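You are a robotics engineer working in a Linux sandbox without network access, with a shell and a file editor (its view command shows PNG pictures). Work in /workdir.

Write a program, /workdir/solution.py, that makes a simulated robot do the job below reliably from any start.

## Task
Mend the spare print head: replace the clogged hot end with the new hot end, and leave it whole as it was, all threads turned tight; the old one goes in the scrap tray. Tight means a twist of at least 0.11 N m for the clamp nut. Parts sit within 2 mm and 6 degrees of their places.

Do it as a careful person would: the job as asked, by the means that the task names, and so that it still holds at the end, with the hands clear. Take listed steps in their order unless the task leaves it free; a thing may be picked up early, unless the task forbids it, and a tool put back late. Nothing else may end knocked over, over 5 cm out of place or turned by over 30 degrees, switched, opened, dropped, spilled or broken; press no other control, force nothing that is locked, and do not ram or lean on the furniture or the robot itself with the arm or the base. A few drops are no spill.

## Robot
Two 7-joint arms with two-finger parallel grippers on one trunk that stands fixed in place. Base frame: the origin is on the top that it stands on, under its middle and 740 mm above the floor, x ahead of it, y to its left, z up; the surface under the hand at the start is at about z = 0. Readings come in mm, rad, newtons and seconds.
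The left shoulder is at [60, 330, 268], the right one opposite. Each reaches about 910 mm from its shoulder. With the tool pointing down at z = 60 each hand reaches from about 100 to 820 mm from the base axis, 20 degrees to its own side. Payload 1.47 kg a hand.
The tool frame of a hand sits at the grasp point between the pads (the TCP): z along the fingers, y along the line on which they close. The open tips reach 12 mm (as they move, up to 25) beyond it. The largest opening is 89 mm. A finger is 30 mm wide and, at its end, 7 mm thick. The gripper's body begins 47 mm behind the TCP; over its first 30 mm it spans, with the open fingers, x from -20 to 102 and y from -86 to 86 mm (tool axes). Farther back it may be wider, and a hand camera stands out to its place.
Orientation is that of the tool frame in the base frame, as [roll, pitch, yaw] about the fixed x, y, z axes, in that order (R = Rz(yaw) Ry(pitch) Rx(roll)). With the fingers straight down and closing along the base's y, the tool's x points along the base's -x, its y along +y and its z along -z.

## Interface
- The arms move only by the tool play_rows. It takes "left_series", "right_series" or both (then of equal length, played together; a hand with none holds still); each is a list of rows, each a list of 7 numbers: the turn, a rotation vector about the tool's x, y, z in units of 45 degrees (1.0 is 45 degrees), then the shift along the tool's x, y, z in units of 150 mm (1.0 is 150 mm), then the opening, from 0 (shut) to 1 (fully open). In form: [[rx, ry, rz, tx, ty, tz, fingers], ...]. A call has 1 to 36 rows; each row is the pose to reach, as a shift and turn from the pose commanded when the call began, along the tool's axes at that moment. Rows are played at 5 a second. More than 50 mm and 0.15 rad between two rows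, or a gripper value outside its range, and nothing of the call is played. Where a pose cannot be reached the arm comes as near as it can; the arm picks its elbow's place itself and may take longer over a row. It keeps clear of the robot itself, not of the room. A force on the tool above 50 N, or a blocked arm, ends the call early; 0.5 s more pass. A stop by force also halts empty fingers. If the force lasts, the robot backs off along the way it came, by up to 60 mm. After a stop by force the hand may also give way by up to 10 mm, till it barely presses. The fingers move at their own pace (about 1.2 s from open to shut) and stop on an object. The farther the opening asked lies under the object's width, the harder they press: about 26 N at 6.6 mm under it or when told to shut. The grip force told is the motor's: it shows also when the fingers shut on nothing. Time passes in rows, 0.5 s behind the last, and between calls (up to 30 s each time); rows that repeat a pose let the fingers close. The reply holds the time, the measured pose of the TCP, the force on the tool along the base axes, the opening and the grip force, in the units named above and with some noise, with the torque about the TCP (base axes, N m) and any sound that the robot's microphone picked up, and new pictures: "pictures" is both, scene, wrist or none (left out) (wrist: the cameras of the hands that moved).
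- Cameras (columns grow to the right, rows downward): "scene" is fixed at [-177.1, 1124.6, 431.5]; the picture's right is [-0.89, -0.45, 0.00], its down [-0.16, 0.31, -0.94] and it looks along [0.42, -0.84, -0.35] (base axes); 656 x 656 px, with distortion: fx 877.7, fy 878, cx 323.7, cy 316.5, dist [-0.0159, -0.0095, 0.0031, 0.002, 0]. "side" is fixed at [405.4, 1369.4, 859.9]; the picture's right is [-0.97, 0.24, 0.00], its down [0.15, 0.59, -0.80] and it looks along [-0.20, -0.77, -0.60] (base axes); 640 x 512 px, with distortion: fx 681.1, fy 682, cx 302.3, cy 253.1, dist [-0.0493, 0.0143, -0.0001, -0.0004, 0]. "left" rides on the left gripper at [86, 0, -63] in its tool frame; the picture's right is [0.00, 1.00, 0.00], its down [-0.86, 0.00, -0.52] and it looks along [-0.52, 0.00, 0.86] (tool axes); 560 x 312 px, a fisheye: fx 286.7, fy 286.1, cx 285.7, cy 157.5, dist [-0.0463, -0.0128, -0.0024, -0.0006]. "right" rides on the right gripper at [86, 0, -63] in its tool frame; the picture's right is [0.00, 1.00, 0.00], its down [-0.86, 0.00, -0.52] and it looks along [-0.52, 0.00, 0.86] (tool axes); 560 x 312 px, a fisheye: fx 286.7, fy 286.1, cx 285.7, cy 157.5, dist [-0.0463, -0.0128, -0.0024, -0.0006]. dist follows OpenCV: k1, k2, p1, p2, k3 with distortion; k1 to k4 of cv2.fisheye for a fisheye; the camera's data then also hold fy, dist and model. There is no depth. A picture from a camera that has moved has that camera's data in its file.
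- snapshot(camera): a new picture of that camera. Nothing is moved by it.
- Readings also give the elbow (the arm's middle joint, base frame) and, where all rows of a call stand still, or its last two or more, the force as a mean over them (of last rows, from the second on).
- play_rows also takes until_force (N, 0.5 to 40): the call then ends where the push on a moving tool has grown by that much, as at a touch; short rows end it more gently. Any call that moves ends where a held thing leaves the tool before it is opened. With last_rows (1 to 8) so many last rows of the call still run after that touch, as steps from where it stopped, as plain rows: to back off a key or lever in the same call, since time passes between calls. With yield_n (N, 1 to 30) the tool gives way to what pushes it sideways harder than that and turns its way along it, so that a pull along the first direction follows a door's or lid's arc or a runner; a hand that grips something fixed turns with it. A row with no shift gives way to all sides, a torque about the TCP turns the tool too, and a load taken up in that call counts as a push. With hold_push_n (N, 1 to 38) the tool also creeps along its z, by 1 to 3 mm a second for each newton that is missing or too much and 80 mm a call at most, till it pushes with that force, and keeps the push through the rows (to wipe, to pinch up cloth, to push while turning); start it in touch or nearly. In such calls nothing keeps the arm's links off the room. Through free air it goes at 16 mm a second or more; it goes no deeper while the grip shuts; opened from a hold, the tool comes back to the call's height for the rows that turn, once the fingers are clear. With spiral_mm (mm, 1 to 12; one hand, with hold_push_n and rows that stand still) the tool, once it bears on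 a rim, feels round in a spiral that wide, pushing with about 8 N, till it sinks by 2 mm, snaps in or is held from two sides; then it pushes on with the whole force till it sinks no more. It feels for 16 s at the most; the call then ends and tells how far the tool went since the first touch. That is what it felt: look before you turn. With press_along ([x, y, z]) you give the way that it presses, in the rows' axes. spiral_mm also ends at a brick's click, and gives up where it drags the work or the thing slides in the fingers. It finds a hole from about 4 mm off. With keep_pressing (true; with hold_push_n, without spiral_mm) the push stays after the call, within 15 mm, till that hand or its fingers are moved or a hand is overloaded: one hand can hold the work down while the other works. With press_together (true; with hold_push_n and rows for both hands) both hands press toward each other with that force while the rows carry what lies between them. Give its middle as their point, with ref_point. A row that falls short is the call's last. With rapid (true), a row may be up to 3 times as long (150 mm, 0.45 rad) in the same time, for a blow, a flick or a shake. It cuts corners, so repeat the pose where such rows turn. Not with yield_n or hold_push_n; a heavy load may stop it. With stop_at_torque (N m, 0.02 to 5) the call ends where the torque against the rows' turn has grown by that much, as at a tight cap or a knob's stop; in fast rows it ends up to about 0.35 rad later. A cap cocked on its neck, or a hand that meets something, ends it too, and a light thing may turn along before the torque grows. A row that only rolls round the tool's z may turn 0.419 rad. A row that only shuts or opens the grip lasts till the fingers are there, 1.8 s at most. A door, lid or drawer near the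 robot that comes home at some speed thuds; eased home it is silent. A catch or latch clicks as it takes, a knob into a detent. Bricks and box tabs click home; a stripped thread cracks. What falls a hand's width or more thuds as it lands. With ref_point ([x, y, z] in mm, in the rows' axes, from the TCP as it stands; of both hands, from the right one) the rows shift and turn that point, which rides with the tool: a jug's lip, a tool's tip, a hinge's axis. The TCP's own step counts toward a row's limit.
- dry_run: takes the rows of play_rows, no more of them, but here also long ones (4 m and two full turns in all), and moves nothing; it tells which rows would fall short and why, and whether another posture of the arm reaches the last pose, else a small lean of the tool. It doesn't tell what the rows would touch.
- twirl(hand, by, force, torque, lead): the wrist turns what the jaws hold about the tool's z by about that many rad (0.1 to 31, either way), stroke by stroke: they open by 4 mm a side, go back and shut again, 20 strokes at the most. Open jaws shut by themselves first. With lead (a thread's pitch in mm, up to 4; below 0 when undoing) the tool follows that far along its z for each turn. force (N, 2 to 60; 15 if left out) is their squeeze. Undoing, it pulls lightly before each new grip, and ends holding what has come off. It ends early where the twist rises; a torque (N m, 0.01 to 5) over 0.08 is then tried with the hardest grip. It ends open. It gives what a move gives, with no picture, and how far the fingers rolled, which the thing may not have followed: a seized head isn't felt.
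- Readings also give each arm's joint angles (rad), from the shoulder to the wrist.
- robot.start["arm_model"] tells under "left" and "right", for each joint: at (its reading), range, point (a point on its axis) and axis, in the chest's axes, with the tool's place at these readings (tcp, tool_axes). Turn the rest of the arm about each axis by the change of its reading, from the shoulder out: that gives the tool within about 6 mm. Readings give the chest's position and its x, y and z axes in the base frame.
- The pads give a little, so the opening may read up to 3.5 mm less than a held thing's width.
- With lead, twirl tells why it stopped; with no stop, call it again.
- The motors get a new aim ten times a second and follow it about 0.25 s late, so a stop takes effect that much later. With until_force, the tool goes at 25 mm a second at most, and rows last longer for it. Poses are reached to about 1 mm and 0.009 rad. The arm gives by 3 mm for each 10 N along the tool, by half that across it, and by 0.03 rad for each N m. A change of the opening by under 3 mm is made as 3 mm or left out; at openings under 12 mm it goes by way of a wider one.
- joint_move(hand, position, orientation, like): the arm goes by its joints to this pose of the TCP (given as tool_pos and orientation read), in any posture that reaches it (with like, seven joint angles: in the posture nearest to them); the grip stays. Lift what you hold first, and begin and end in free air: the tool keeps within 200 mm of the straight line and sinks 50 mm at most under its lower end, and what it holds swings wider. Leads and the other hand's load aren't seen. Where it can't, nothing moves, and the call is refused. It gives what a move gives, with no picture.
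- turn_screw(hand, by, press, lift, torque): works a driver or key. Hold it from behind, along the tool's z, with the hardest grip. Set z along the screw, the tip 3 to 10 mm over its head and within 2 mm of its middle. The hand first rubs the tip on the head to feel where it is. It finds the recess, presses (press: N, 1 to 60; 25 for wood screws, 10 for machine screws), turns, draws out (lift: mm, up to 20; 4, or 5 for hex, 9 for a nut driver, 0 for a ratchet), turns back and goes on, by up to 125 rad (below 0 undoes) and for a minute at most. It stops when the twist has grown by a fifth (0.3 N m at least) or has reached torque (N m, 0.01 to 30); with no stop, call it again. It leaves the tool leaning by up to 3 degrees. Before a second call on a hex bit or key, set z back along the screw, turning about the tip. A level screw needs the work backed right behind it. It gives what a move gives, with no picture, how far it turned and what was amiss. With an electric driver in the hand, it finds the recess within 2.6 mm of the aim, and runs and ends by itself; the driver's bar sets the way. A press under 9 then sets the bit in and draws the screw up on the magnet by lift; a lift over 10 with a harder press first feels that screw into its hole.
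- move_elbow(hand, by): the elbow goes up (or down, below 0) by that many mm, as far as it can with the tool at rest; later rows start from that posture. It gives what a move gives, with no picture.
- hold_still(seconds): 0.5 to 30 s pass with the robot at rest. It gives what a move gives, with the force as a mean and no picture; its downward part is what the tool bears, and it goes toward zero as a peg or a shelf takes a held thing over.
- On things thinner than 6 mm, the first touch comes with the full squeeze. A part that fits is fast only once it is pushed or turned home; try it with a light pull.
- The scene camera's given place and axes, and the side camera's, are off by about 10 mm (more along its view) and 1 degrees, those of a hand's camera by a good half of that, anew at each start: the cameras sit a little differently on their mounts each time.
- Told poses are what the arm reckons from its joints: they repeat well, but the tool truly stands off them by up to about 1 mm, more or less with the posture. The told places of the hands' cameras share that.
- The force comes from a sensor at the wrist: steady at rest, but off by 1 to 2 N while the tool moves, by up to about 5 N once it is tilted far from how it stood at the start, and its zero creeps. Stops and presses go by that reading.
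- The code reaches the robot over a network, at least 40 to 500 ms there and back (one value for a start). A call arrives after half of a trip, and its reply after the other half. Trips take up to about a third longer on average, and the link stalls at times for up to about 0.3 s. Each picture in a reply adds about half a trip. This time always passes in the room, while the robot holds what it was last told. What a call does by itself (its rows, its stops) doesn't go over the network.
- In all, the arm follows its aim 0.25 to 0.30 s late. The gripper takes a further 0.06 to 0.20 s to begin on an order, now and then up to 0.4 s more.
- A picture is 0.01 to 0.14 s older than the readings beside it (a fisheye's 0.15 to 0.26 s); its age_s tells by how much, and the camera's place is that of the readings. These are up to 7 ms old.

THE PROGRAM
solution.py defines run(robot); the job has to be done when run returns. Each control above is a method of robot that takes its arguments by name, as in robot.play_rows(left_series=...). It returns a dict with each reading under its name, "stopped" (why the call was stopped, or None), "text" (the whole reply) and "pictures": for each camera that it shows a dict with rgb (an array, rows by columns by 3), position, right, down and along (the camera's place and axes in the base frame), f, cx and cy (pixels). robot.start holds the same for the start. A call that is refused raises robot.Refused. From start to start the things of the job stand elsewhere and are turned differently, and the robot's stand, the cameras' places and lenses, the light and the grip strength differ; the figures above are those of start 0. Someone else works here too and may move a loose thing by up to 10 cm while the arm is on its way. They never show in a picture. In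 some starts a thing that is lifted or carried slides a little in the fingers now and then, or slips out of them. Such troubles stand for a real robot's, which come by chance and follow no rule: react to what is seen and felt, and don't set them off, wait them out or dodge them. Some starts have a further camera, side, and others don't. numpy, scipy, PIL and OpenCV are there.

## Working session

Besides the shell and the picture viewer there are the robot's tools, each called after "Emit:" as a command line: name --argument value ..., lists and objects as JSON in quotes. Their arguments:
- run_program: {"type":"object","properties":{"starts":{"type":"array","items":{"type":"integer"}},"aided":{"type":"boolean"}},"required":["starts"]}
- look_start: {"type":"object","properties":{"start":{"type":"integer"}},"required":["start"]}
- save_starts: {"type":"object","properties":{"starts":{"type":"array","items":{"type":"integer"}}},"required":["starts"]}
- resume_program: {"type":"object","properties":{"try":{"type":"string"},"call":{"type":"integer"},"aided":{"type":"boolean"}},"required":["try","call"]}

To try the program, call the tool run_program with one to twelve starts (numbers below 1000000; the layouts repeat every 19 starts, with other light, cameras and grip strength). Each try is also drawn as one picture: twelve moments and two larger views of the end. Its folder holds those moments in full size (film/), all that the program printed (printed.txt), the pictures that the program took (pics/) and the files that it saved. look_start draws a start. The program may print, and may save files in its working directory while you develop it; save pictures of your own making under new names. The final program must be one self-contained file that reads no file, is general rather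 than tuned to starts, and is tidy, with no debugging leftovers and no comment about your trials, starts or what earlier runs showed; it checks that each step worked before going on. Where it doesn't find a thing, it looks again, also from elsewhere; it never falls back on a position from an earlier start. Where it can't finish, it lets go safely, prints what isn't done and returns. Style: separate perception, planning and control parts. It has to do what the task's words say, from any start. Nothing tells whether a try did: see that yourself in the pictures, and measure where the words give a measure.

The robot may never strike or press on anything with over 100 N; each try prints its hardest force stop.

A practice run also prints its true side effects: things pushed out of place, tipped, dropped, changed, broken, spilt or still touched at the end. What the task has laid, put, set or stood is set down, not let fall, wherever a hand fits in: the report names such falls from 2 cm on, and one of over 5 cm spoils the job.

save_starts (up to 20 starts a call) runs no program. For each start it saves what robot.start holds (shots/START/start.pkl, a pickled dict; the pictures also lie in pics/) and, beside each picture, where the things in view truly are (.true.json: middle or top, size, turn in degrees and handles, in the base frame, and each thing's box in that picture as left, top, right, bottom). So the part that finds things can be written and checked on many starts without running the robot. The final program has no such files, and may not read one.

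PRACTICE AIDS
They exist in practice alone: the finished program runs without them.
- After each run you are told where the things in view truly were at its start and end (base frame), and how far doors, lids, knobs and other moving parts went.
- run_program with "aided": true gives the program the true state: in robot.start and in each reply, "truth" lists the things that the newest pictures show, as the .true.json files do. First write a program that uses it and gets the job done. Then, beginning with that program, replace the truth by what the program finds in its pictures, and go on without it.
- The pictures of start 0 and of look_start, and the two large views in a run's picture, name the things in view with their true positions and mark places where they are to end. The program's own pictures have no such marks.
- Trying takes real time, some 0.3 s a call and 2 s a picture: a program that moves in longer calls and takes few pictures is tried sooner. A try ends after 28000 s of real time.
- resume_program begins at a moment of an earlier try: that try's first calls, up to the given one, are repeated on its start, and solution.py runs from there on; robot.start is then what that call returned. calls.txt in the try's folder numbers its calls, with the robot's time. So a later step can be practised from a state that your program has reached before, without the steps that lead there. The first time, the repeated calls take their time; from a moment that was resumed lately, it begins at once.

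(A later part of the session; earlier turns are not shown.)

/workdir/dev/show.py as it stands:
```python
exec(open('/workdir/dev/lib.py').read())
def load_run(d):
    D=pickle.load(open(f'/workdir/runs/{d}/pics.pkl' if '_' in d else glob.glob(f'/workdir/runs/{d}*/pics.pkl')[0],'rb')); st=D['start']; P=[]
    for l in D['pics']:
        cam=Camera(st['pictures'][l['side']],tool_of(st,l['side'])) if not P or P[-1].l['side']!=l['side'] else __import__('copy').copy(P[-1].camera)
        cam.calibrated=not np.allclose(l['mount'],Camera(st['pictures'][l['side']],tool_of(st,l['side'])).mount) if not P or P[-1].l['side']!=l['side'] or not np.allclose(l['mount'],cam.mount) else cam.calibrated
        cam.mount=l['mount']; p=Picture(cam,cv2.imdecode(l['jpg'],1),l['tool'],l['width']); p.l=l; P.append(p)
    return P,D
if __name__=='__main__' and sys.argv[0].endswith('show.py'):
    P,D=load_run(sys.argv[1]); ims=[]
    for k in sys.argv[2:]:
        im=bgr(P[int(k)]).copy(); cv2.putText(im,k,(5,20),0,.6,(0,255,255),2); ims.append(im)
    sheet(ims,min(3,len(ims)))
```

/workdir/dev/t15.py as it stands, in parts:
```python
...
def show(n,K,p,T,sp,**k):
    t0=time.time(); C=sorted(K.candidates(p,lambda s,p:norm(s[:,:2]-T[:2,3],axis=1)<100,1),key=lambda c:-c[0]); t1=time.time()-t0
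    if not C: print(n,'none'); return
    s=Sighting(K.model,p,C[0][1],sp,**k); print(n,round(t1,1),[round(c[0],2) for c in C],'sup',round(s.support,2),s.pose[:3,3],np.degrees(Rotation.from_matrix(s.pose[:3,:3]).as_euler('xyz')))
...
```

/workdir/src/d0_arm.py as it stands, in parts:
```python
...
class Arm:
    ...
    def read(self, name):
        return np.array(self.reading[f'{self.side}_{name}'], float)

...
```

```bash
cd /workdir && grep -n "" runs/016_start9/log.txt | awk -F: '$1>=326' | sed 's/left joints allow a turn about the tool.s z of: //' | cut -c1-250 | head -90; cat dev/e7.py | tail -32; cat runs/008_start9/printed.txt | tail -30 | cut -c1-200
```

```text
326:   #377 t706 p3 [320.9, 90.8, 73.6] yaw -0 w 31.2 F [-0.6, -0.7, -0.3] Mz 0.01 q [-0.3, 0.8, 1.4, 2.2, 2.1, -1.0, -1.4] [1.745, -5.236]
327:   #378 t708 p3 [320.9, 90.8, 73.6] yaw -0 w 31.2 F [-0.6, -0.5, -0.3] Mz 0.01 q [-0.3, 0.8, 1.4, 2.2, 2.1, -1.0, -1.4] [1.745, -5.236]
328:   spot pic39  -> S (321.10 90.88 0.00 | 0.0 0.0 90.2) sup 0.78
329:   #381 t711 p3 {'until': 8}[320.9, 90.9, 50.4] yaw -0 w 31.2 F [-0.3, -0.6, -0.3] Mz 0.01 q [-0.2, 0.9, 1.3, 2.2, 2.1, -1.0, -1.4] [1.745, -5.236]
330:   #382 t713 p3 [320.9, 91.0, 50.4] yaw 1 w 31.2 F [-0.3, -0.6, -0.3] Mz 0.01 q [-0.2, 0.8, 1.3, 2.2, 2.1, -1.0, -1.4] [1.745, -5.236]
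331:   #383 t714 p3 [321.0, 91.0, 50.4] yaw 0 w 31.2 F [-0.4, -0.5, -0.5] Mz 0.01 q [-0.2, 0.9, 1.3, 2.2, 2.1, -1.0, -1.4] [1.745, -5.236]
332:   #384 t717 p10 {'until': 5}[321.4, 90.7, 38.4] yaw 0 w 31.2 F [-0.3, -0.5, -0.2] Mz 0.02 q [-0.2, 0.9, 1.3, 2.2, 2.1, -1.0, -1.4] [1.745, -5.236]
333:  shut_on clamp_nut -> True 
334:   #385 t719 p3 [321.4, 90.7, 38.4] yaw 0 w 20.9 F [-0.3, -0.6, -0.2] Mz 0.02 q [-0.2, 0.9, 1.3, 2.2, 2.1, -1.0, -1.4] [1.745, -5.236]
335:  #386 t721 p9 {'until': 15}[321.2, 90.7, 58.7] yaw 0 w 20.9 F [-0.2, -0.8, -0.6] Mz 0.00 q [-0.2, 0.8, 1.3, 2.2, 2.1, -1.0, -1.4] [1.745, -5.236]
336:  #387 t723 p6 [321.8, 90.4, 140.2] yaw 0 w 20.9 F [-0.3, -0.7, -0.6] Mz 0.01 q [-0.3, 0.8, 1.5, 2.1, 2.3, -1.2, -1.5] [1.745, -5.236]
337: fit_nut clamp_nut !! Trouble('the clamp nut is not tight')
338:  reach_over_nut  -> [(-0.00 0.00 38.50 | 180.0 0.0 60.0),2.60] 
339:   travel [90] [print_head] -> 3 q [-0.71, 0.77, 1.89, 2.49, 2.31, -1.12, -0.36]
340:  measure_held pic40 -> True [-0.39, 0.11, 1.86, -0.43, -0.03, 90.03] sup 0.60
341:  insert clamp_nut (23.00 -14.00 59.00 | 0.0 0.0 60.0) -> (230.12 169.96 -0.13 | 0.0 0.0 0.2) 
342:   #393 t739 p14 [253.0, 155.2, 123.8] yaw -30 w 20.9 F [-0.5, -0.4, -0.1] Mz 0.01 q [-0.6, 1.1, 1.9, 2.6, 2.1, -1.4, -1.7] [1.571, -5.76]
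343:   measure_held pic41 -> True [-0.38, 0.15, 1.62, -0.48, 0.4, 90.04] sup 0.68
344:   sight_head pic41 -> (230.12 169.96 -0.13 | 0.0 0.0 0.2) 
345:   lower (253.28 155.39 100.74 | -179.4 0.1 -29.8) 12 1.20 -> -0.04 
346:    #396 t742 p3 {'until': 6}[253.1, 155.5, 112.7] yaw -30 w 20.9 F [-0.3, -0.7, -0.3] Mz 0.02 q [-0.6, 1.1, 1.8, 2.6, 2.0, -1.3, -1.6] [1.571, -5.76]
347:    #397 t743 p3 [253.0, 155.4, 112.7] yaw -30 w 20.9 F [-0.1, -0.4, -0.1] Mz 0.02 q [-0.5, 1.1, 1.8, 2.6, 2.0, -1.3, -1.6] [1.571, -5.76]
348:    #398 t744 p3 [253.3, 155.5, 112.6] yaw -30 w 20.9 F [0.1, -0.6, -0.3] Mz 0.01 q [-0.6, 1.1, 1.8, 2.6, 2.0, -1.3, -1.6] [1.571, -5.76]
349:    #399 t750 p25 {'until': 3.5}[253.6, 155.9, 100.7] yaw -30 w 20.9 F [-0.1, -0.4, 0.1] Mz 0.03 q [-0.6, 1.1, 1.8, 2.6, 2.0, -1.3, -1.6] [1.571, -5.76] stopped in row 23 (left hand): the force on the tool changed by as much as was asked; the com
350:  #400 t754 p28 {'stop_': 0.1}[252.4, 155.4, 100.4] yaw -121 w 20.9 F [2.4, 2.7, -0.6] Mz 0.03 q [-0.5, 1.5, 1.8, 2.6, 1.8, -1.7, -3.1] left hand out of reach, approached as far as the arm can: row 17 (row 17: joint 6, 7 at its end (1 is at the s
351:  #401 t756 p3 [252.4, 155.5, 100.4] yaw -121 w 30.7 F [0.0, -0.6, -0.3] Mz 0.01 q [-0.5, 1.5, 1.8, 2.6, 1.8, -1.7, -3.1] [0.0, -6.283]
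352:  #402 t757 p3 [251.6, 155.4, 96.8] yaw -122 w 30.7 F [0.0, -0.5, -0.4] Mz 0.02 q [-0.5, 1.5, 1.8, 2.6, 1.8, -1.6, -3.1] [0.0, -6.283]
353:  #403 t758 p8 [250.6, 154.7, 96.8] yaw -122 w 30.7 F [-0.2, -0.6, -0.2] Mz 0.01 q [-0.4, 1.5, 1.8, 2.6, 1.8, -1.6, -3.1] left hand out of reach, approached as far as the arm can: row 1 (row 1: joint 6, 7 at its end (1 is at the shoulder); short 
354:  shut_on clamp_nut -> True 
355:   #404 t760 p3 [251.5, 154.2, 96.7] yaw -121 w 20.9 F [2.8, -2.6, -0.2] Mz 0.02 q [-0.4, 1.5, 1.8, 2.6, 1.8, -1.6, -3.1] [0.0, -6.283]
356:  #405 t761 p21 {'stop_': 0.07}[251.5, 154.3, 96.7] yaw -122 w 20.9 F [5.6, -4.1, -0.3] Mz 0.00 q [-0.5, 1.5, 1.8, 2.6, 1.8, -1.6, -3.1] left hand out of reach, approached as far as the arm can: row 1 (row 1: joint 6, 7 at its end (1 is at the sh
357:  #406 t763 p3 [251.5, 154.2, 96.7] yaw -122 w 30.5 F [-0.1, -0.6, -0.3] Mz 0.02 q [-0.5, 1.5, 1.8, 2.6, 1.8, -1.6, -3.1] [0.0, -6.283]
358:  #407 t764 p3 [249.5, 154.2, 97.9] yaw -122 w 30.5 F [-0.1, -0.7, -0.1] Mz 0.01 q [-0.4, 1.5, 1.8, 2.6, 1.8, -1.6, -3.1] [0.0, -6.283]
359:  #408 t767 p9 [249.6, 154.6, 98.0] yaw 27 w 30.5 F [-0.3, -0.3, -0.3] Mz 0.01 q [-0.6, 0.7, 1.8, 2.5, 2.2, -1.0, -0.9] [2.443, -4.887]
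360:  shut_on clamp_nut -> True 
361:   #409 t769 p3 [249.7, 154.4, 98.0] yaw 27 w 21.1 F [0.1, -1.5, -0.6] Mz -0.01 q [-0.6, 0.7, 1.8, 2.5, 2.2, -1.0, -0.9] [2.443, -4.887]
362:  #410 t777 p21 {'stop_': 0.07}[254.1, 158.4, 97.5] yaw -122 w 20.9 F [12.0, 9.4, -0.3] Mz 0.05 q [-0.5, 1.5, 1.8, 2.6, 1.8, -1.7, -3.1] [0.0, -6.283]
363:  #411 t779 p3 [254.2, 158.4, 97.5] yaw -122 w 30.7 F [-0.1, -1.0, -0.3] Mz 0.02 q [-0.5, 1.5, 1.8, 2.6, 1.8, -1.7, -3.1] [0.0, -6.283]
364:  #412 t780 p3 [249.7, 154.5, 97.3] yaw -122 w 30.7 F [-0.2, -0.7, -0.3] Mz 0.01 q [-0.4, 1.5, 1.8, 2.6, 1.8, -1.6, -3.1] [0.0, -6.283]
365:  #413 t783 p9 [249.8, 154.4, 97.4] yaw 27 w 30.7 F [-0.3, -0.7, -0.4] Mz 0.01 q [-0.6, 0.7, 1.8, 2.6, 2.2, -1.0, -0.9] [2.443, -4.887]
366:  shut_on clamp_nut -> True 
367:   #414 t784 p3 [249.7, 154.5, 97.3] yaw 27 w 21.1 F [-0.7, -0.2, -0.2] Mz 0.02 q [-0.6, 0.7, 1.8, 2.6, 2.2, -1.0, -0.9] [2.443, -4.887]
368:  #415 t789 p21 {'stop_': 0.07}[250.2, 158.6, 97.1] yaw -47 w 21.1 F [-0.2, 0.3, -0.4] Mz -0.01 q [-0.6, 1.1, 1.8, 2.6, 2.0, -1.3, -1.9] [1.222, -6.109] stopped in row 11 (left hand): the torque grew by the amount asked; the commanded pose is now
369:  #416 t790 p3 [250.2, 158.6, 97.0] yaw -47 w 30.7 F [-0.6, -0.9, -0.5] Mz 0.01 q [-0.6, 1.1, 1.8, 2.6, 2.0, -1.3, -1.9] [1.222, -6.109]
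370:  #417 t792 p3 [253.7, 155.6, 97.3] yaw -47 w 30.7 F [-0.3, -0.8, -0.4] Mz 0.01 q [-0.6, 1.1, 1.8, 2.6, 2.0, -1.3, -2.0] [1.222, -6.109]
371:  #418 t794 p7 [253.2, 155.6, 97.4] yaw 60 w 30.7 F [-0.3, -0.6, -0.7] Mz 0.01 q [-0.7, 0.6, 1.7, 2.5, 2.4, -0.9, -0.5] [3.142, -4.189]
372:  shut_on clamp_nut -> True 
373:   #419 t796 p3 [252.9, 155.9, 97.2] yaw 60 w 21.1 F [-1.2, -0.5, -0.5] Mz 0.02 q [-0.7, 0.6, 1.7, 2.5, 2.4, -0.9, -0.5] [3.142, -4.189]
374:  #420 t803 p32 {'stop_': 0.22}[252.6, 156.3, 97.0] yaw -9 w 20.9 F [-4.2, -0.9, 0.2] Mz 0.02 q [-0.6, 0.9, 1.8, 2.6, 2.1, -1.1, -1.4] [1.92, -5.411]
375:  #421 t805 p3 [253.8, 156.3, 96.7] yaw -9 w 30.5 F [-0.3, -0.5, -0.5] Mz 0.01 q [-0.6, 0.9, 1.8, 2.6, 2.1, -1.1, -1.4] [1.92, -5.411]
376:  #422 t806 p3 [253.8, 156.2, 96.7] yaw -9 w 30.5 F [-0.5, -0.6, -0.6] Mz 0.01 q [-0.6, 0.9, 1.8, 2.6, 2.1, -1.1, -1.4] [1.92, -5.411]
377:  #423 t808 p5 [253.1, 155.7, 98.2] yaw 60 w 30.5 F [-0.2, -0.7, -0.5] Mz 0.01 q [-0.7, 0.6, 1.7, 2.5, 2.4, -0.9, -0.5] [3.142, -4.189]
378:  shut_on clamp_nut -> True 
379:   #424 t810 p3 [253.0, 155.7, 98.1] yaw 60 w 21.1 F [-0.7, -0.7, -0.4] Mz 0.03 q [-0.7, 0.6, 1.7, 2.5, 2.4, -0.9, -0.5] [3.142, -4.189]
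380:  #425 t817 p32 {'stop_': 0.22}[252.9, 156.2, 97.8] yaw -8 w 21.1 F [-4.2, -0.1, 2.8] Mz 0.00 q [-0.6, 0.9, 1.8, 2.6, 2.1, -1.1, -1.4] [1.92, -5.411]
381:  #426 t819 p3 [252.8, 156.3, 97.6] yaw -9 w 30.7 F [-0.3, -1.0, -0.6] Mz 0.01 q [-0.6, 0.9, 1.8, 2.6, 2.1, -1.1, -1.4] [1.92, -5.411]
382:  #427 t820 p3 [252.8, 156.3, 97.6] yaw -9 w 30.7 F [-0.4, -0.9, -0.7] Mz 0.01 q [-0.6, 0.9, 1.8, 2.6, 2.1, -1.1, -1.4] [1.92, -5.411]
383:  #428 t822 p5 [253.3, 155.8, 97.2] yaw 60 w 30.7 F [-0.4, -0.7, -0.5] Mz 0.01 q [-0.7, 0.6, 1.7, 2.5, 2.4, -0.9, -0.4] [3.142, -4.189]
384:  shut_on clamp_nut -> True 
385:   #429 t824 p3 [253.1, 155.9, 97.2] yaw 60 w 21.1 F [-1.7, 0.1, -0.4] Mz 0.03 q [-0.7, 0.6, 1.7, 2.5, 2.4, -0.9, -0.4] [3.142, -4.189]
386:  #430 t830 p29 {'stop_': 0.132}[252.8, 156.1, 97.1] yaw 15 w 20.9 F [0.1, -0.5, -0.6] Mz 0.01 q [-0.6, 0.8, 1.8, 2.6, 2.2, -1.1, -1.0] [2.269, -5.061]
387:  #431 t832 p3 [252.9, 156.0, 96.9] yaw 15 w 30.5 F [-0.1, -0.6, -0.9] Mz 0.02 q [-0.6, 0.8, 1.8, 2.6, 2.2, -1.1, -1.0] [2.269, -5.061]
388:  #432 t833 p3 [252.9, 156.0, 96.9] yaw 15 w 30.5 F [-0.2, -0.5, -0.9] Mz 0.02 q [-0.6, 0.8, 1.8, 2.6, 2.2, -1.1, -1.0] [2.269, -5.061]
389:  #433 t835 p4 [253.6, 155.5, 97.0] yaw 60 w 30.5 F [-0.1, -0.8, -0.5] Mz 0.02 q [-0.7, 0.6, 1.7, 2.5, 2.4, -0.9, -0.4] [3.142, -4.189]
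390:  shut_on clamp_nut -> True 
391:   #434 t836 p3 [253.2, 155.7, 96.9] yaw 60 w 21.1 F [-2.2, 0.0, -0.4] Mz 0.03 q [-0.7, 0.6, 1.7, 2.5, 2.4, -0.9, -0.4] [3.142, -4.189]
392:  #435 t843 p29 {'stop_': 0.132}[252.9, 156.3, 97.0] yaw 14 w 20.9 F [0.0, -0.7, -0.6] Mz 0.00 q [-0.6, 0.8, 1.8, 2.6, 2.2, -1.1, -1.0] [2.269, -5.061]
393:  #436 t845 p3 [252.9, 156.2, 97.0] yaw 14 w 30.7 F [-0.1, -0.8, -0.7] Mz 0.02 q [-0.6, 0.8, 1.8, 2.6, 2.2, -1.1, -1.0] [2.269, -5.061]
394:  #437 t846 p3 [252.9, 156.2, 97.0] yaw 14 w 30.7 F [-0.2, -0.8, -0.9] Mz 0.01 q [-0.6, 0.8, 1.8, 2.6, 2.2, -1.1, -1.0] [2.269, -5.061]
395:  #438 t848 p5 [253.3, 155.8, 97.5] yaw 60 w 30.7 F [-0.1, -0.7, -0.4] Mz 0.01 q [-0.7, 0.6, 1.7, 2.5, 2.3, -0.9, -0.4] [3.142, -4.189]
396:  shut_on clamp_nut -> True 
397:   #439 t849 p3 [253.2, 155.9, 97.5] yaw 60 w 20.9 F [-0.5, -0.6, -0.4] Mz 0.00 q [-0.7, 0.6, 1.7, 2.5, 2.3, -0.9, -0.4] [3.142, -4.189]
398:  #440 t856 p29 {'stop_': 0.132}[253.2, 156.0, 97.3] yaw 14 w 20.9 F [-0.2, -0.9, -0.4] Mz 0.01 q [-0.6, 0.8, 1.8, 2.6, 2.2, -1.1, -1.0] [2.269, -5.061]
399:  #441 t858 p3 [253.2, 156.0, 97.3] yaw 14 w 30.7 F [-0.4, -0.5, -0.2] Mz 0.01 q [-0.6, 0.8, 1.8, 2.6, 2.2, -1.1, -1.0] [2.269, -5.061]
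400:  inspect clamp_nut -> [0.94, 0.65, 5.04, -0.13, 1.41, -0.12] 
401:   #442 t860 p6 [252.8, 155.9, 127.3] yaw 14 w 30.7 F [-0.3, -0.7, -0.6] Mz 0.02 q [-0.7, 0.9, 1.9, 2.5, 2.2, -1.1, -1.1] [2.269, -5.061]
402:   sight_head pic42 -> (230.19 169.97 -0.07 | 0.0 0.0 0.1) 
403:withdraw  -> None 
404: #445 t863 p3 [253.3, 156.5, 140.2] yaw 14 w 30.7 F [-0.3, -0.7, -0.7] Mz 0.02 q [-0.7, 0.9, 1.9, 2.5, 2.3, -1.2, -1.1] [2.269, -5.061]
405: travel [36] -> 1 q [-0.98, 0.84, 2.04, 2.32, 2.39, -1.37, -1.19]
    a.to(pose([330.6, 149.7, 37], down(90))); a.fingers(40)
    a.to(pose([330.6, 149.7, 130], down(90)))
    a.jgo(pose([216.3, 170, 130], down(0))); tru(a.look('sh'), 'fan shroud')
    for dx, dy in ((.6, 0), (-.6, 0), (1.2, 0), (-1.2, 0), (2, 0), (-2, 0), (0, 1), (0, 2), (0, 0)):
        a.jgo(pose([216.3 + dx, 170 + dy, 85], down(0)), a.q)
        a.to(pose([216.3 + dx, 170 + dy, 62], down(0)), step=1, until_force=3); a.still()
        print(dx, dy, a.r['right_tool_pos'], a.r['right_wrist_force'], a.r['right_moment'])
        tru(a.snap('in'), 'fan shroud')
        if dx or dy: a.to(pose([216.3 + dx, 170 + dy, 86], down(0)), step=4)
    a.fingers(60); a.to(pose([216.3, 170, 130], down(0))); tru(a.look('sh'), 'fan shroud')
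    a.jgo(pose([299.8, 60, 110], down(0))); a.fingers(36)
    a.to(pose([299.8, 60, 38], down(0))); a.fingers(15); a.to(pose([299.8, 60, 130], down(0)))
    a.jgo(pose([253, 156, 130], down(0))); tru(a.look('nut'), 'clamp nut')
    for dx, dy in ((.6, 0), (-.6, 0), (1.2, 0), (-1.2, 0), (2, 0), (-2, 0), (0, 1), (0, 2), (0, 0)):
        a.jgo(pose([253 + dx, 156 + dy, 112], down(0)), a.q)
        a.to(pose([253 + dx, 156 + dy, 92], down(0)), step=1, until_force=3); a.still()
        print(dx, dy, a.r['right_tool_pos'], a.r['right_wrist_force'], a.r['right_moment'])
        tru(a.snap('in'), 'clamp nut')
        if dx or dy: a.to(pose([253 + dx, 156 + dy, 113], down(0)), step=4)
    z = a.T[2, 3] - 0.5
    for i in range(30):
        z -= 0.2
        a.to(pose([253, 156, z], down(-90)), astep=0.2, stop_at_torque=0.06); brief(a, f'stroke {i}'); tru(a.r, 'clamp nut')
        if a.r['stopped']: break
        a.fingers(28)
        if i % 4 == 0: tru(a.snap('n'), 'clamp nut')
        a.to(pose([253, 156, z], down(0)), astep=0.4)
        a.fingers(15)
    tru(a.look('n'), 'clamp nut'); brief(a, 'still')
    for i in range(30):
        a.to(a.cmd @ pose([0, 0, 0], rz(0.04))); a.still(); brief(a, f'more {i}')
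    tru(a.look('n'), 'clamp nut')
more 1 t 901.9 p [253.0, 156.3, 101.4] [3.14, 0.001, -1.316] F [0.8, 0.3, 0.7] [-0.07, 0.11, 0.03] w 20.9 16.6 stopped: None {}
more 2 t 904.2 p [253.0, 156.3, 101.4] [-3.142, 0.002, -1.356] F [0.5, 0.3, 0.4] [-0.02, 0.07, 0.04] w 20.9 17.2 stopped: None {}
more 3 t 906.5 p [253.0, 156.3, 101.4] [3.14, 0.002, -1.398] F [0.4, 0.6, 0.3] [-0.07, 0.02, 0.08] w 20.9 16.3 stopped: None {}
more 4 t 908.8 p [253.0, 156.3, 101.4] [3.14, 0.002, -1.438] F [0.4, 0.2, 0.5] [-0.04, 0.1, 0.05] w 20.9 16.5 stopped: None {}
more 5 t 911.1 p [253.0, 156.5, 101.4] [3.14, 0.002, -1.478] F [0.6, 0.5, 0.3] [-0.05, 0.02, 0.08] w 21.1 15.9 stopped: None {}
more 6 t 913.4 p [252.9, 156.6, 101.3] [3.14, 0.003, -1.518] F [0.7, 0.6, 0.4] [-0.04, 0.08, 0.04] w 21.1 15.9 stopped: None {}
more 7 t 915.7 p [252.9, 156.5, 101.3] [-3.141, 0.003, -1.559] F [0.5, 0.2, 0.6] [-0.05, 0.04, 0.05] w 21.1 15.5 stopped: None {}
more 8 t 918.0 p [253.0, 156.6, 101.3] [-3.141, 0.003, -1.598] F [0.5, 0.0, 0.5] [-0.04, 0.11, 0.03] w 21.1 15.9 stopped: None {}
more 9 t 920.3 p [253.0, 156.6, 101.3] [3.141, 0.003, -1.64] F [0.3, 0.2, 0.6] [-0.06, 0.08, 0.03] w 21.1 15.8 stopped: None {}
more 10 t 922.6 p [253.0, 156.6, 101.3] [3.141, 0.004, -1.674] F [0.5, 0.4, 0.5] [-0.06, 0.1, 0.02] w 21.1 15.9 stopped: None {}
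more 11 t 924.9 p [253.0, 156.7, 101.3] [-3.141, 0.003, -1.714] F [0.7, 0.7, 0.5] [-0.07, 0.11, -0.01] w 20.9 16.8 stopped: None {}
more 12 t 927.2 p [253.1, 156.7, 101.3] [-3.142, 0.004, -1.756] F [0.7, 0.4, 0.5] [-0.04, 0.08, 0.01] w 20.9 16.2 stopped: None {}
more 13 t 929.5 p [253.1, 156.7, 101.3] [-3.141, 0.003, -1.798] F [0.7, 0.6, 0.4] [-0.07, 0.03, 0.05] w 20.9 16.9 stopped: None {}
more 14 t 931.8 p [253.1, 156.7, 101.3] [3.141, 0.004, -1.838] F [0.7, 0.4, 0.3] [-0.04, 0.08, 0.06] w 20.9 16.7 stopped: None {}
more 15 t 934.1 p [253.2, 156.7, 101.3] [-3.141, 0.004, -1.878] F [0.4, 0.1, 0.6] [-0.03, 0.1, 0.05] w 20.9 16.8 stopped: None {}
more 16 t 936.4 p [253.2, 156.7, 101.3] [-3.141, 0.003, -1.916] F [0.7, 0.5, 0.4] [-0.04, 0.1, 0.03] w 21.1 16.7 stopped: None {}
more 17 t 938.7 p [253.1, 156.5, 101.2] [3.142, 0.002, -1.958] F [0.6, 0.8, 0.2] [-0.06, 0.03, 0.08] w 21.1 16.9 stopped: None {}
more 18 t 941.0 p [253.1, 156.3, 101.2] [3.14, 0.002, -1.999] F [0.3, 0.5, 0.3] [-0.09, 0.02, 0.07] w 21.1 16.2 stopped: None {}
more 19 t 943.3 p [253.1, 156.1, 101.2] [3.138, 0.001, -2.038] F [0.4, 0.6, 0.4] [-0.06, 0.1, 0.02] w 21.1 16.1 stopped: None {}
more 20 t 945.6 p [253.2, 155.9, 101.3] [3.136, 0.001, -2.074] F [0.2, -0.7, 0.6] [-0.08, 0.11, 0.02] w 21.1 16.7 stopped: None {}
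more 21 t 947.9 p [253.2, 155.9, 101.3] [3.136, 0.002, -2.113] F [0.3, -0.3, 0.6] [-0.04, 0.13, 0.03] w 21.1 16.3 stopped: None {}
more 22 t 950.2 p [253.1, 155.8, 101.3] [3.135, 0.002, -2.155] F [-0.2, -0.5, 1.1] [-0.07, 0.02, -0.01] w 20.9 16.4 stopped: None {}
more 23 t 952.5 p [253.1, 155.7, 101.3] [3.135, 0.002, -2.199] F [0.5, 0.3, 0.4] [-0.06, 0.07, 0.02] w 20.9 16.8 stopped: None {}
more 24 t 954.8 p [253.0, 155.6, 101.3] [3.135, 0.0, -2.234] F [-0.1, -0.3, 0.4] [-0.07, 0.07, 0.04] w 20.9 16.2 stopped: None {}
more 25 t 957.1 p [252.9, 155.5, 101.3] [3.136, -0.004, -2.279] F [-0.5, -1.8, 1.0] [-0.15, 0.07, 0.07] w 20.9 16.1 stopped: None {}
more 26 t 959.4 p [252.9, 155.9, 101.2] [-3.14, -0.002, -2.32] F [-0.2, -3.4, 1.0] [-0.16, 0.13, -0.01] w 21.1 16.1 stopped: None {}
more 27 t 961.7 p [253.0, 155.9, 101.3] [3.142, -0.001, -2.357] F [0.5, 0.1, 0.4] [-0.05, 0.09, 0.05] w 21.1 16.0 stopped: None {}
more 28 t 964.0 p [252.9, 155.7, 101.3] [3.14, -0.002, -2.398] F [-0.3, -0.3, 0.6] [-0.05, 0.11, 0.05] w 21.1 16.5 stopped: None {}
more 29 t 966.3 p [252.8, 155.6, 101.3] [3.138, -0.003, -2.433] F [-0.2, 0.1, 0.5] [-0.07, 0.1, 0.05] w 21.1 16.2 stopped: None {}
   truth clamp nut [253.0, 156.0, 70.0] 176.0 0 [59.0, 81.0]
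```

```bash
cd /workdir && grep -E "#(400|403|415|399|165) " runs/016_start9/log.txt | sed 's/.*q \[[^]]*\]//'; python3 - <<'E'
exec(open('dev/show.py').read().split("if __name__")[0])
P,D=load_run('016')
for k in (41,42): print([t for t in P[k].l['truth'] if 'nut' in t['name']])
E
ls runs/016_start9; cat runs/016_start9/printed.txt
```

```text
 left joints allow a turn about the tool's z of: [5.934, -1.92] stopped in row 2 (left hand): the force on the tool changed by as much as was asked; the commanded pose now lies on the row's line, as far along as the tool got
 left joints allow a turn about the tool's z of: [1.571, -5.76] stopped in row 23 (left hand): the force on the tool changed by as much as was asked; the commanded pose now lies on the row's line, as far along as the tool got
 left hand out of reach, approached as far as the arm can: row 17 (row 17: joint 6, 7 at its end (1 is at the shoulder); short by 1.0 mm and 0.105 rad) left joints allow a turn about the tool's z of: [0.0, -6.283]
 left hand out of reach, approached as far as the arm can: row 1 (row 1: joint 6, 7 at its end (1 is at the shoulder); short by 1.0 mm and 0.349 rad) left joints allow a turn about the tool's z of: [0.0, -6.283]
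 left joints allow a turn about the tool's z of: [1.222, -6.109] stopped in row 11 (left hand): the torque grew by the amount asked; the commanded pose is now the measured one
[{'name': 'clamp nut', 'centre': [253.0, 155.0, 98.0], 'size': [21.0, 21.0, 22.0], 'yaw': -21.0, 'tilt': 0, 'foot_top_z': [87.0, 109.0]}]
[{'name': 'clamp nut', 'centre': [253.0, 156.0, 73.0], 'size': [21.0, 21.0, 22.0], 'yaw': 113.0, 'tilt': 0, 'foot_top_z': [62.0, 84.0]}]
calls.txt
film
film.png
log.txt
pics
pics.pkl
printed.txt
solution.py
Stopped: the clamp nut is not tight. Not done: put on the clamp nut and tighten it.
calls 446 pics 43 real 894 cpu 78
```

```bash
cd /workdir && grep -E "^-?[0-9.]+ -?[0-9.]+ \[" runs/008_start9/printed.txt runs/007_start9/printed.txt runs/006_start9/printed.txt | cut -c6-120; sed -n 1,22p dev/e7.py | cut -c1-170
```

```text
008_start9/printed.txt:0.6 0 [217.1, 170.2, 68.0] [0.5, 0.1, 0.4] [-0.04, 0.08, 0.0]
008_start9/printed.txt:-0.6 0 [215.8, 170.3, 73.4] [2.3, 0.0, 0.5] [-0.02, 0.04, 0.02]
008_start9/printed.txt:1.2 0 [217.4, 170.2, 73.0] [-0.2, -0.3, -0.2] [-0.01, 0.1, -0.02]
008_start9/printed.txt:-1.2 0 [215.0, 170.4, 76.6] [1.1, 0.3, 0.7] [-0.02, 0.04, 0.02]
008_start9/printed.txt:2 0 [217.9, 170.4, 75.9] [-0.3, -0.3, 0.4] [-0.02, 0.07, -0.02]
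008_start9/printed.txt:-2 0 [214.9, 170.1, 76.4] [3.1, -0.1, 1.3] [-0.02, 0.02, 0.02]
008_start9/printed.txt:0 1 [216.5, 171.0, 75.5] [0.6, -0.9, 0.5] [-0.01, 0.07, -0.03]
008_start9/printed.txt:0 2 [216.8, 171.7, 76.4] [0.6, -0.9, 0.5] [-0.02, 0.06, -0.02]
008_start9/printed.txt:0 0 [216.6, 170.3, 67.6] [0.7, -0.2, 0.3] [-0.01, 0.11, -0.01]
008_start9/printed.txt:0.6 0 [253.1, 155.9, 102.4] [0.6, -0.2, 0.5] [0.0, 0.1, 0.01]
008_start9/printed.txt:-0.6 0 [252.8, 155.7, 103.5] [0.6, 0.1, 0.5] [-0.02, 0.08, 0.0]
008_start9/printed.txt:1.2 0 [253.9, 155.8, 103.6] [-0.8, -1.1, 1.7] [-0.06, 0.14, -0.01]
008_start9/printed.txt:-1.2 0 [251.9, 155.9, 103.8] [0.8, 0.3, 0.5] [0.02, 0.12, -0.02]
008_start9/printed.txt:2 0 [255.0, 156.5, 106.0] [0.6, 0.0, 0.4] [-0.01, 0.09, 0.01]
008_start9/printed.txt:-2 0 [251.5, 155.8, 104.4] [3.3, 0.0, 0.0] [0.02, 0.08, -0.02]
008_start9/printed.txt:0 1 [253.3, 155.9, 104.8] [0.7, -2.5, -0.7] [-0.11, 0.14, 0.02]
008_start9/printed.txt:0 2 [253.8, 155.9, 104.4] [1.4, -3.4, -0.2] [-0.03, 0.13, -0.01]
008_start9/printed.txt:0 0 [253.1, 155.8, 107.1] [0.7, 0.0, 0.4] [-0.05, 0.1, 0.0]
007_start9/printed.txt:0 0 [210.2, 170.0, 62.9] [0.4, 0.0, 0.4] [0.03, 0.07, 0.0]
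007_start9/printed.txt:0.5 0 [210.4, 170.1, 62.9] [0.1, -0.3, 0.5] [0.02, 0.04, 0.0]
007_start9/printed.txt:-0.5 0 [210.0, 170.2, 62.8] [0.4, -0.1, 0.4] [0.01, 0.07, 0.01]
007_start9/printed.txt:1 0 [210.5, 169.8, 68.3] [0.2, -0.5, -0.3] [0.04, 0.08, 0.0]
007_start9/printed.txt:-1 0 [209.8, 170.4, 67.1] [2.9, 0.0, -1.1] [0.02, 0.01, 0.02]
007_start9/printed.txt:1.5 0 [211.7, 169.9, 69.4] [0.3, -0.2, 0.2] [0.02, 0.05, 0.01]
007_start9/printed.txt:-1.5 0 [208.2, 169.9, 69.3] [0.3, -0.1, 0.3] [0.0, 0.05, 0.0]
007_start9/printed.txt:2.2 0 [212.1, 170.4, 70.7] [0.4, -0.3, -0.3] [0.06, 0.05, -0.01]
007_start9/printed.txt:-2.2 0 [207.8, 170.0, 69.0] [0.2, -0.5, -0.1] [0.0, 0.06, -0.01]
007_start9/printed.txt:0 1 [209.9, 170.4, 62.9] [0.2, -2.9, 0.5] [-0.03, 0.04, -0.04]
007_start9/printed.txt:0 2 [210.1, 171.5, 68.0] [0.4, -0.4, -0.3] [0.0, 0.04, 0.0]
def run(robot):
    a = Arm2(robot, 'right'); a.grip = 1
    a.jgo(pose([300, 120, 170], down(180)))
    a.jgo(pose([330.6, 149.7, 120], down(90))); a.fingers(60)
    a.to(pose([330.6, 149.7, 37], down(90))); a.fingers(40)
    a.to(pose([330.6, 149.7, 130], down(90)))
    a.jgo(pose([216.3, 170, 130], down(0))); tru(a.look('sh'), 'fan shroud')
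    for dx, dy in ((.6, 0), (-.6, 0), (1.2, 0), (-1.2, 0), (2, 0), (-2, 0), (0, 1), (0, 2), (0, 0)):
        a.jgo(pose([216.3 + dx, 170 + dy, 85], down(0)), a.q)
        a.to(pose([216.3 + dx, 170 + dy, 62], down(0)), step=1, until_force=3); a.still()
        print(dx, dy, a.r['right_tool_pos'], a.r['right_wrist_force'], a.r['right_moment'])
        tru(a.snap('in'), 'fan shroud')
        if dx or dy: a.to(pose([216.3 + dx, 170 + dy, 86], down(0)), step=4)
    a.fingers(60); a.to(pose([216.3, 170, 130], down(0))); tru(a.look('sh'), 'fan shroud')
    a.jgo(pose([299.8, 60, 110], down(0))); a.fingers(36)
    a.to(pose([299.8, 60, 38], down(0))); a.fingers(15); a.to(pose([299.8, 60, 130], down(0)))
    a.jgo(pose([253, 156, 130], down(0))); tru(a.look('nut'), 'clamp nut')
    for dx, dy in ((.6, 0), (-.6, 0), (1.2, 0), (-1.2, 0), (2, 0), (-2, 0), (0, 1), (0, 2), (0, 0)):
        a.jgo(pose([253 + dx, 156 + dy, 112], down(0)), a.q)
        a.to(pose([253 + dx, 156 + dy, 92], down(0)), step=1, until_force=3); a.still()
        print(dx, dy, a.r['right_tool_pos'], a.r['right_wrist_force'], a.r['right_moment'])
        tru(a.snap('in'), 'clamp nut')
```

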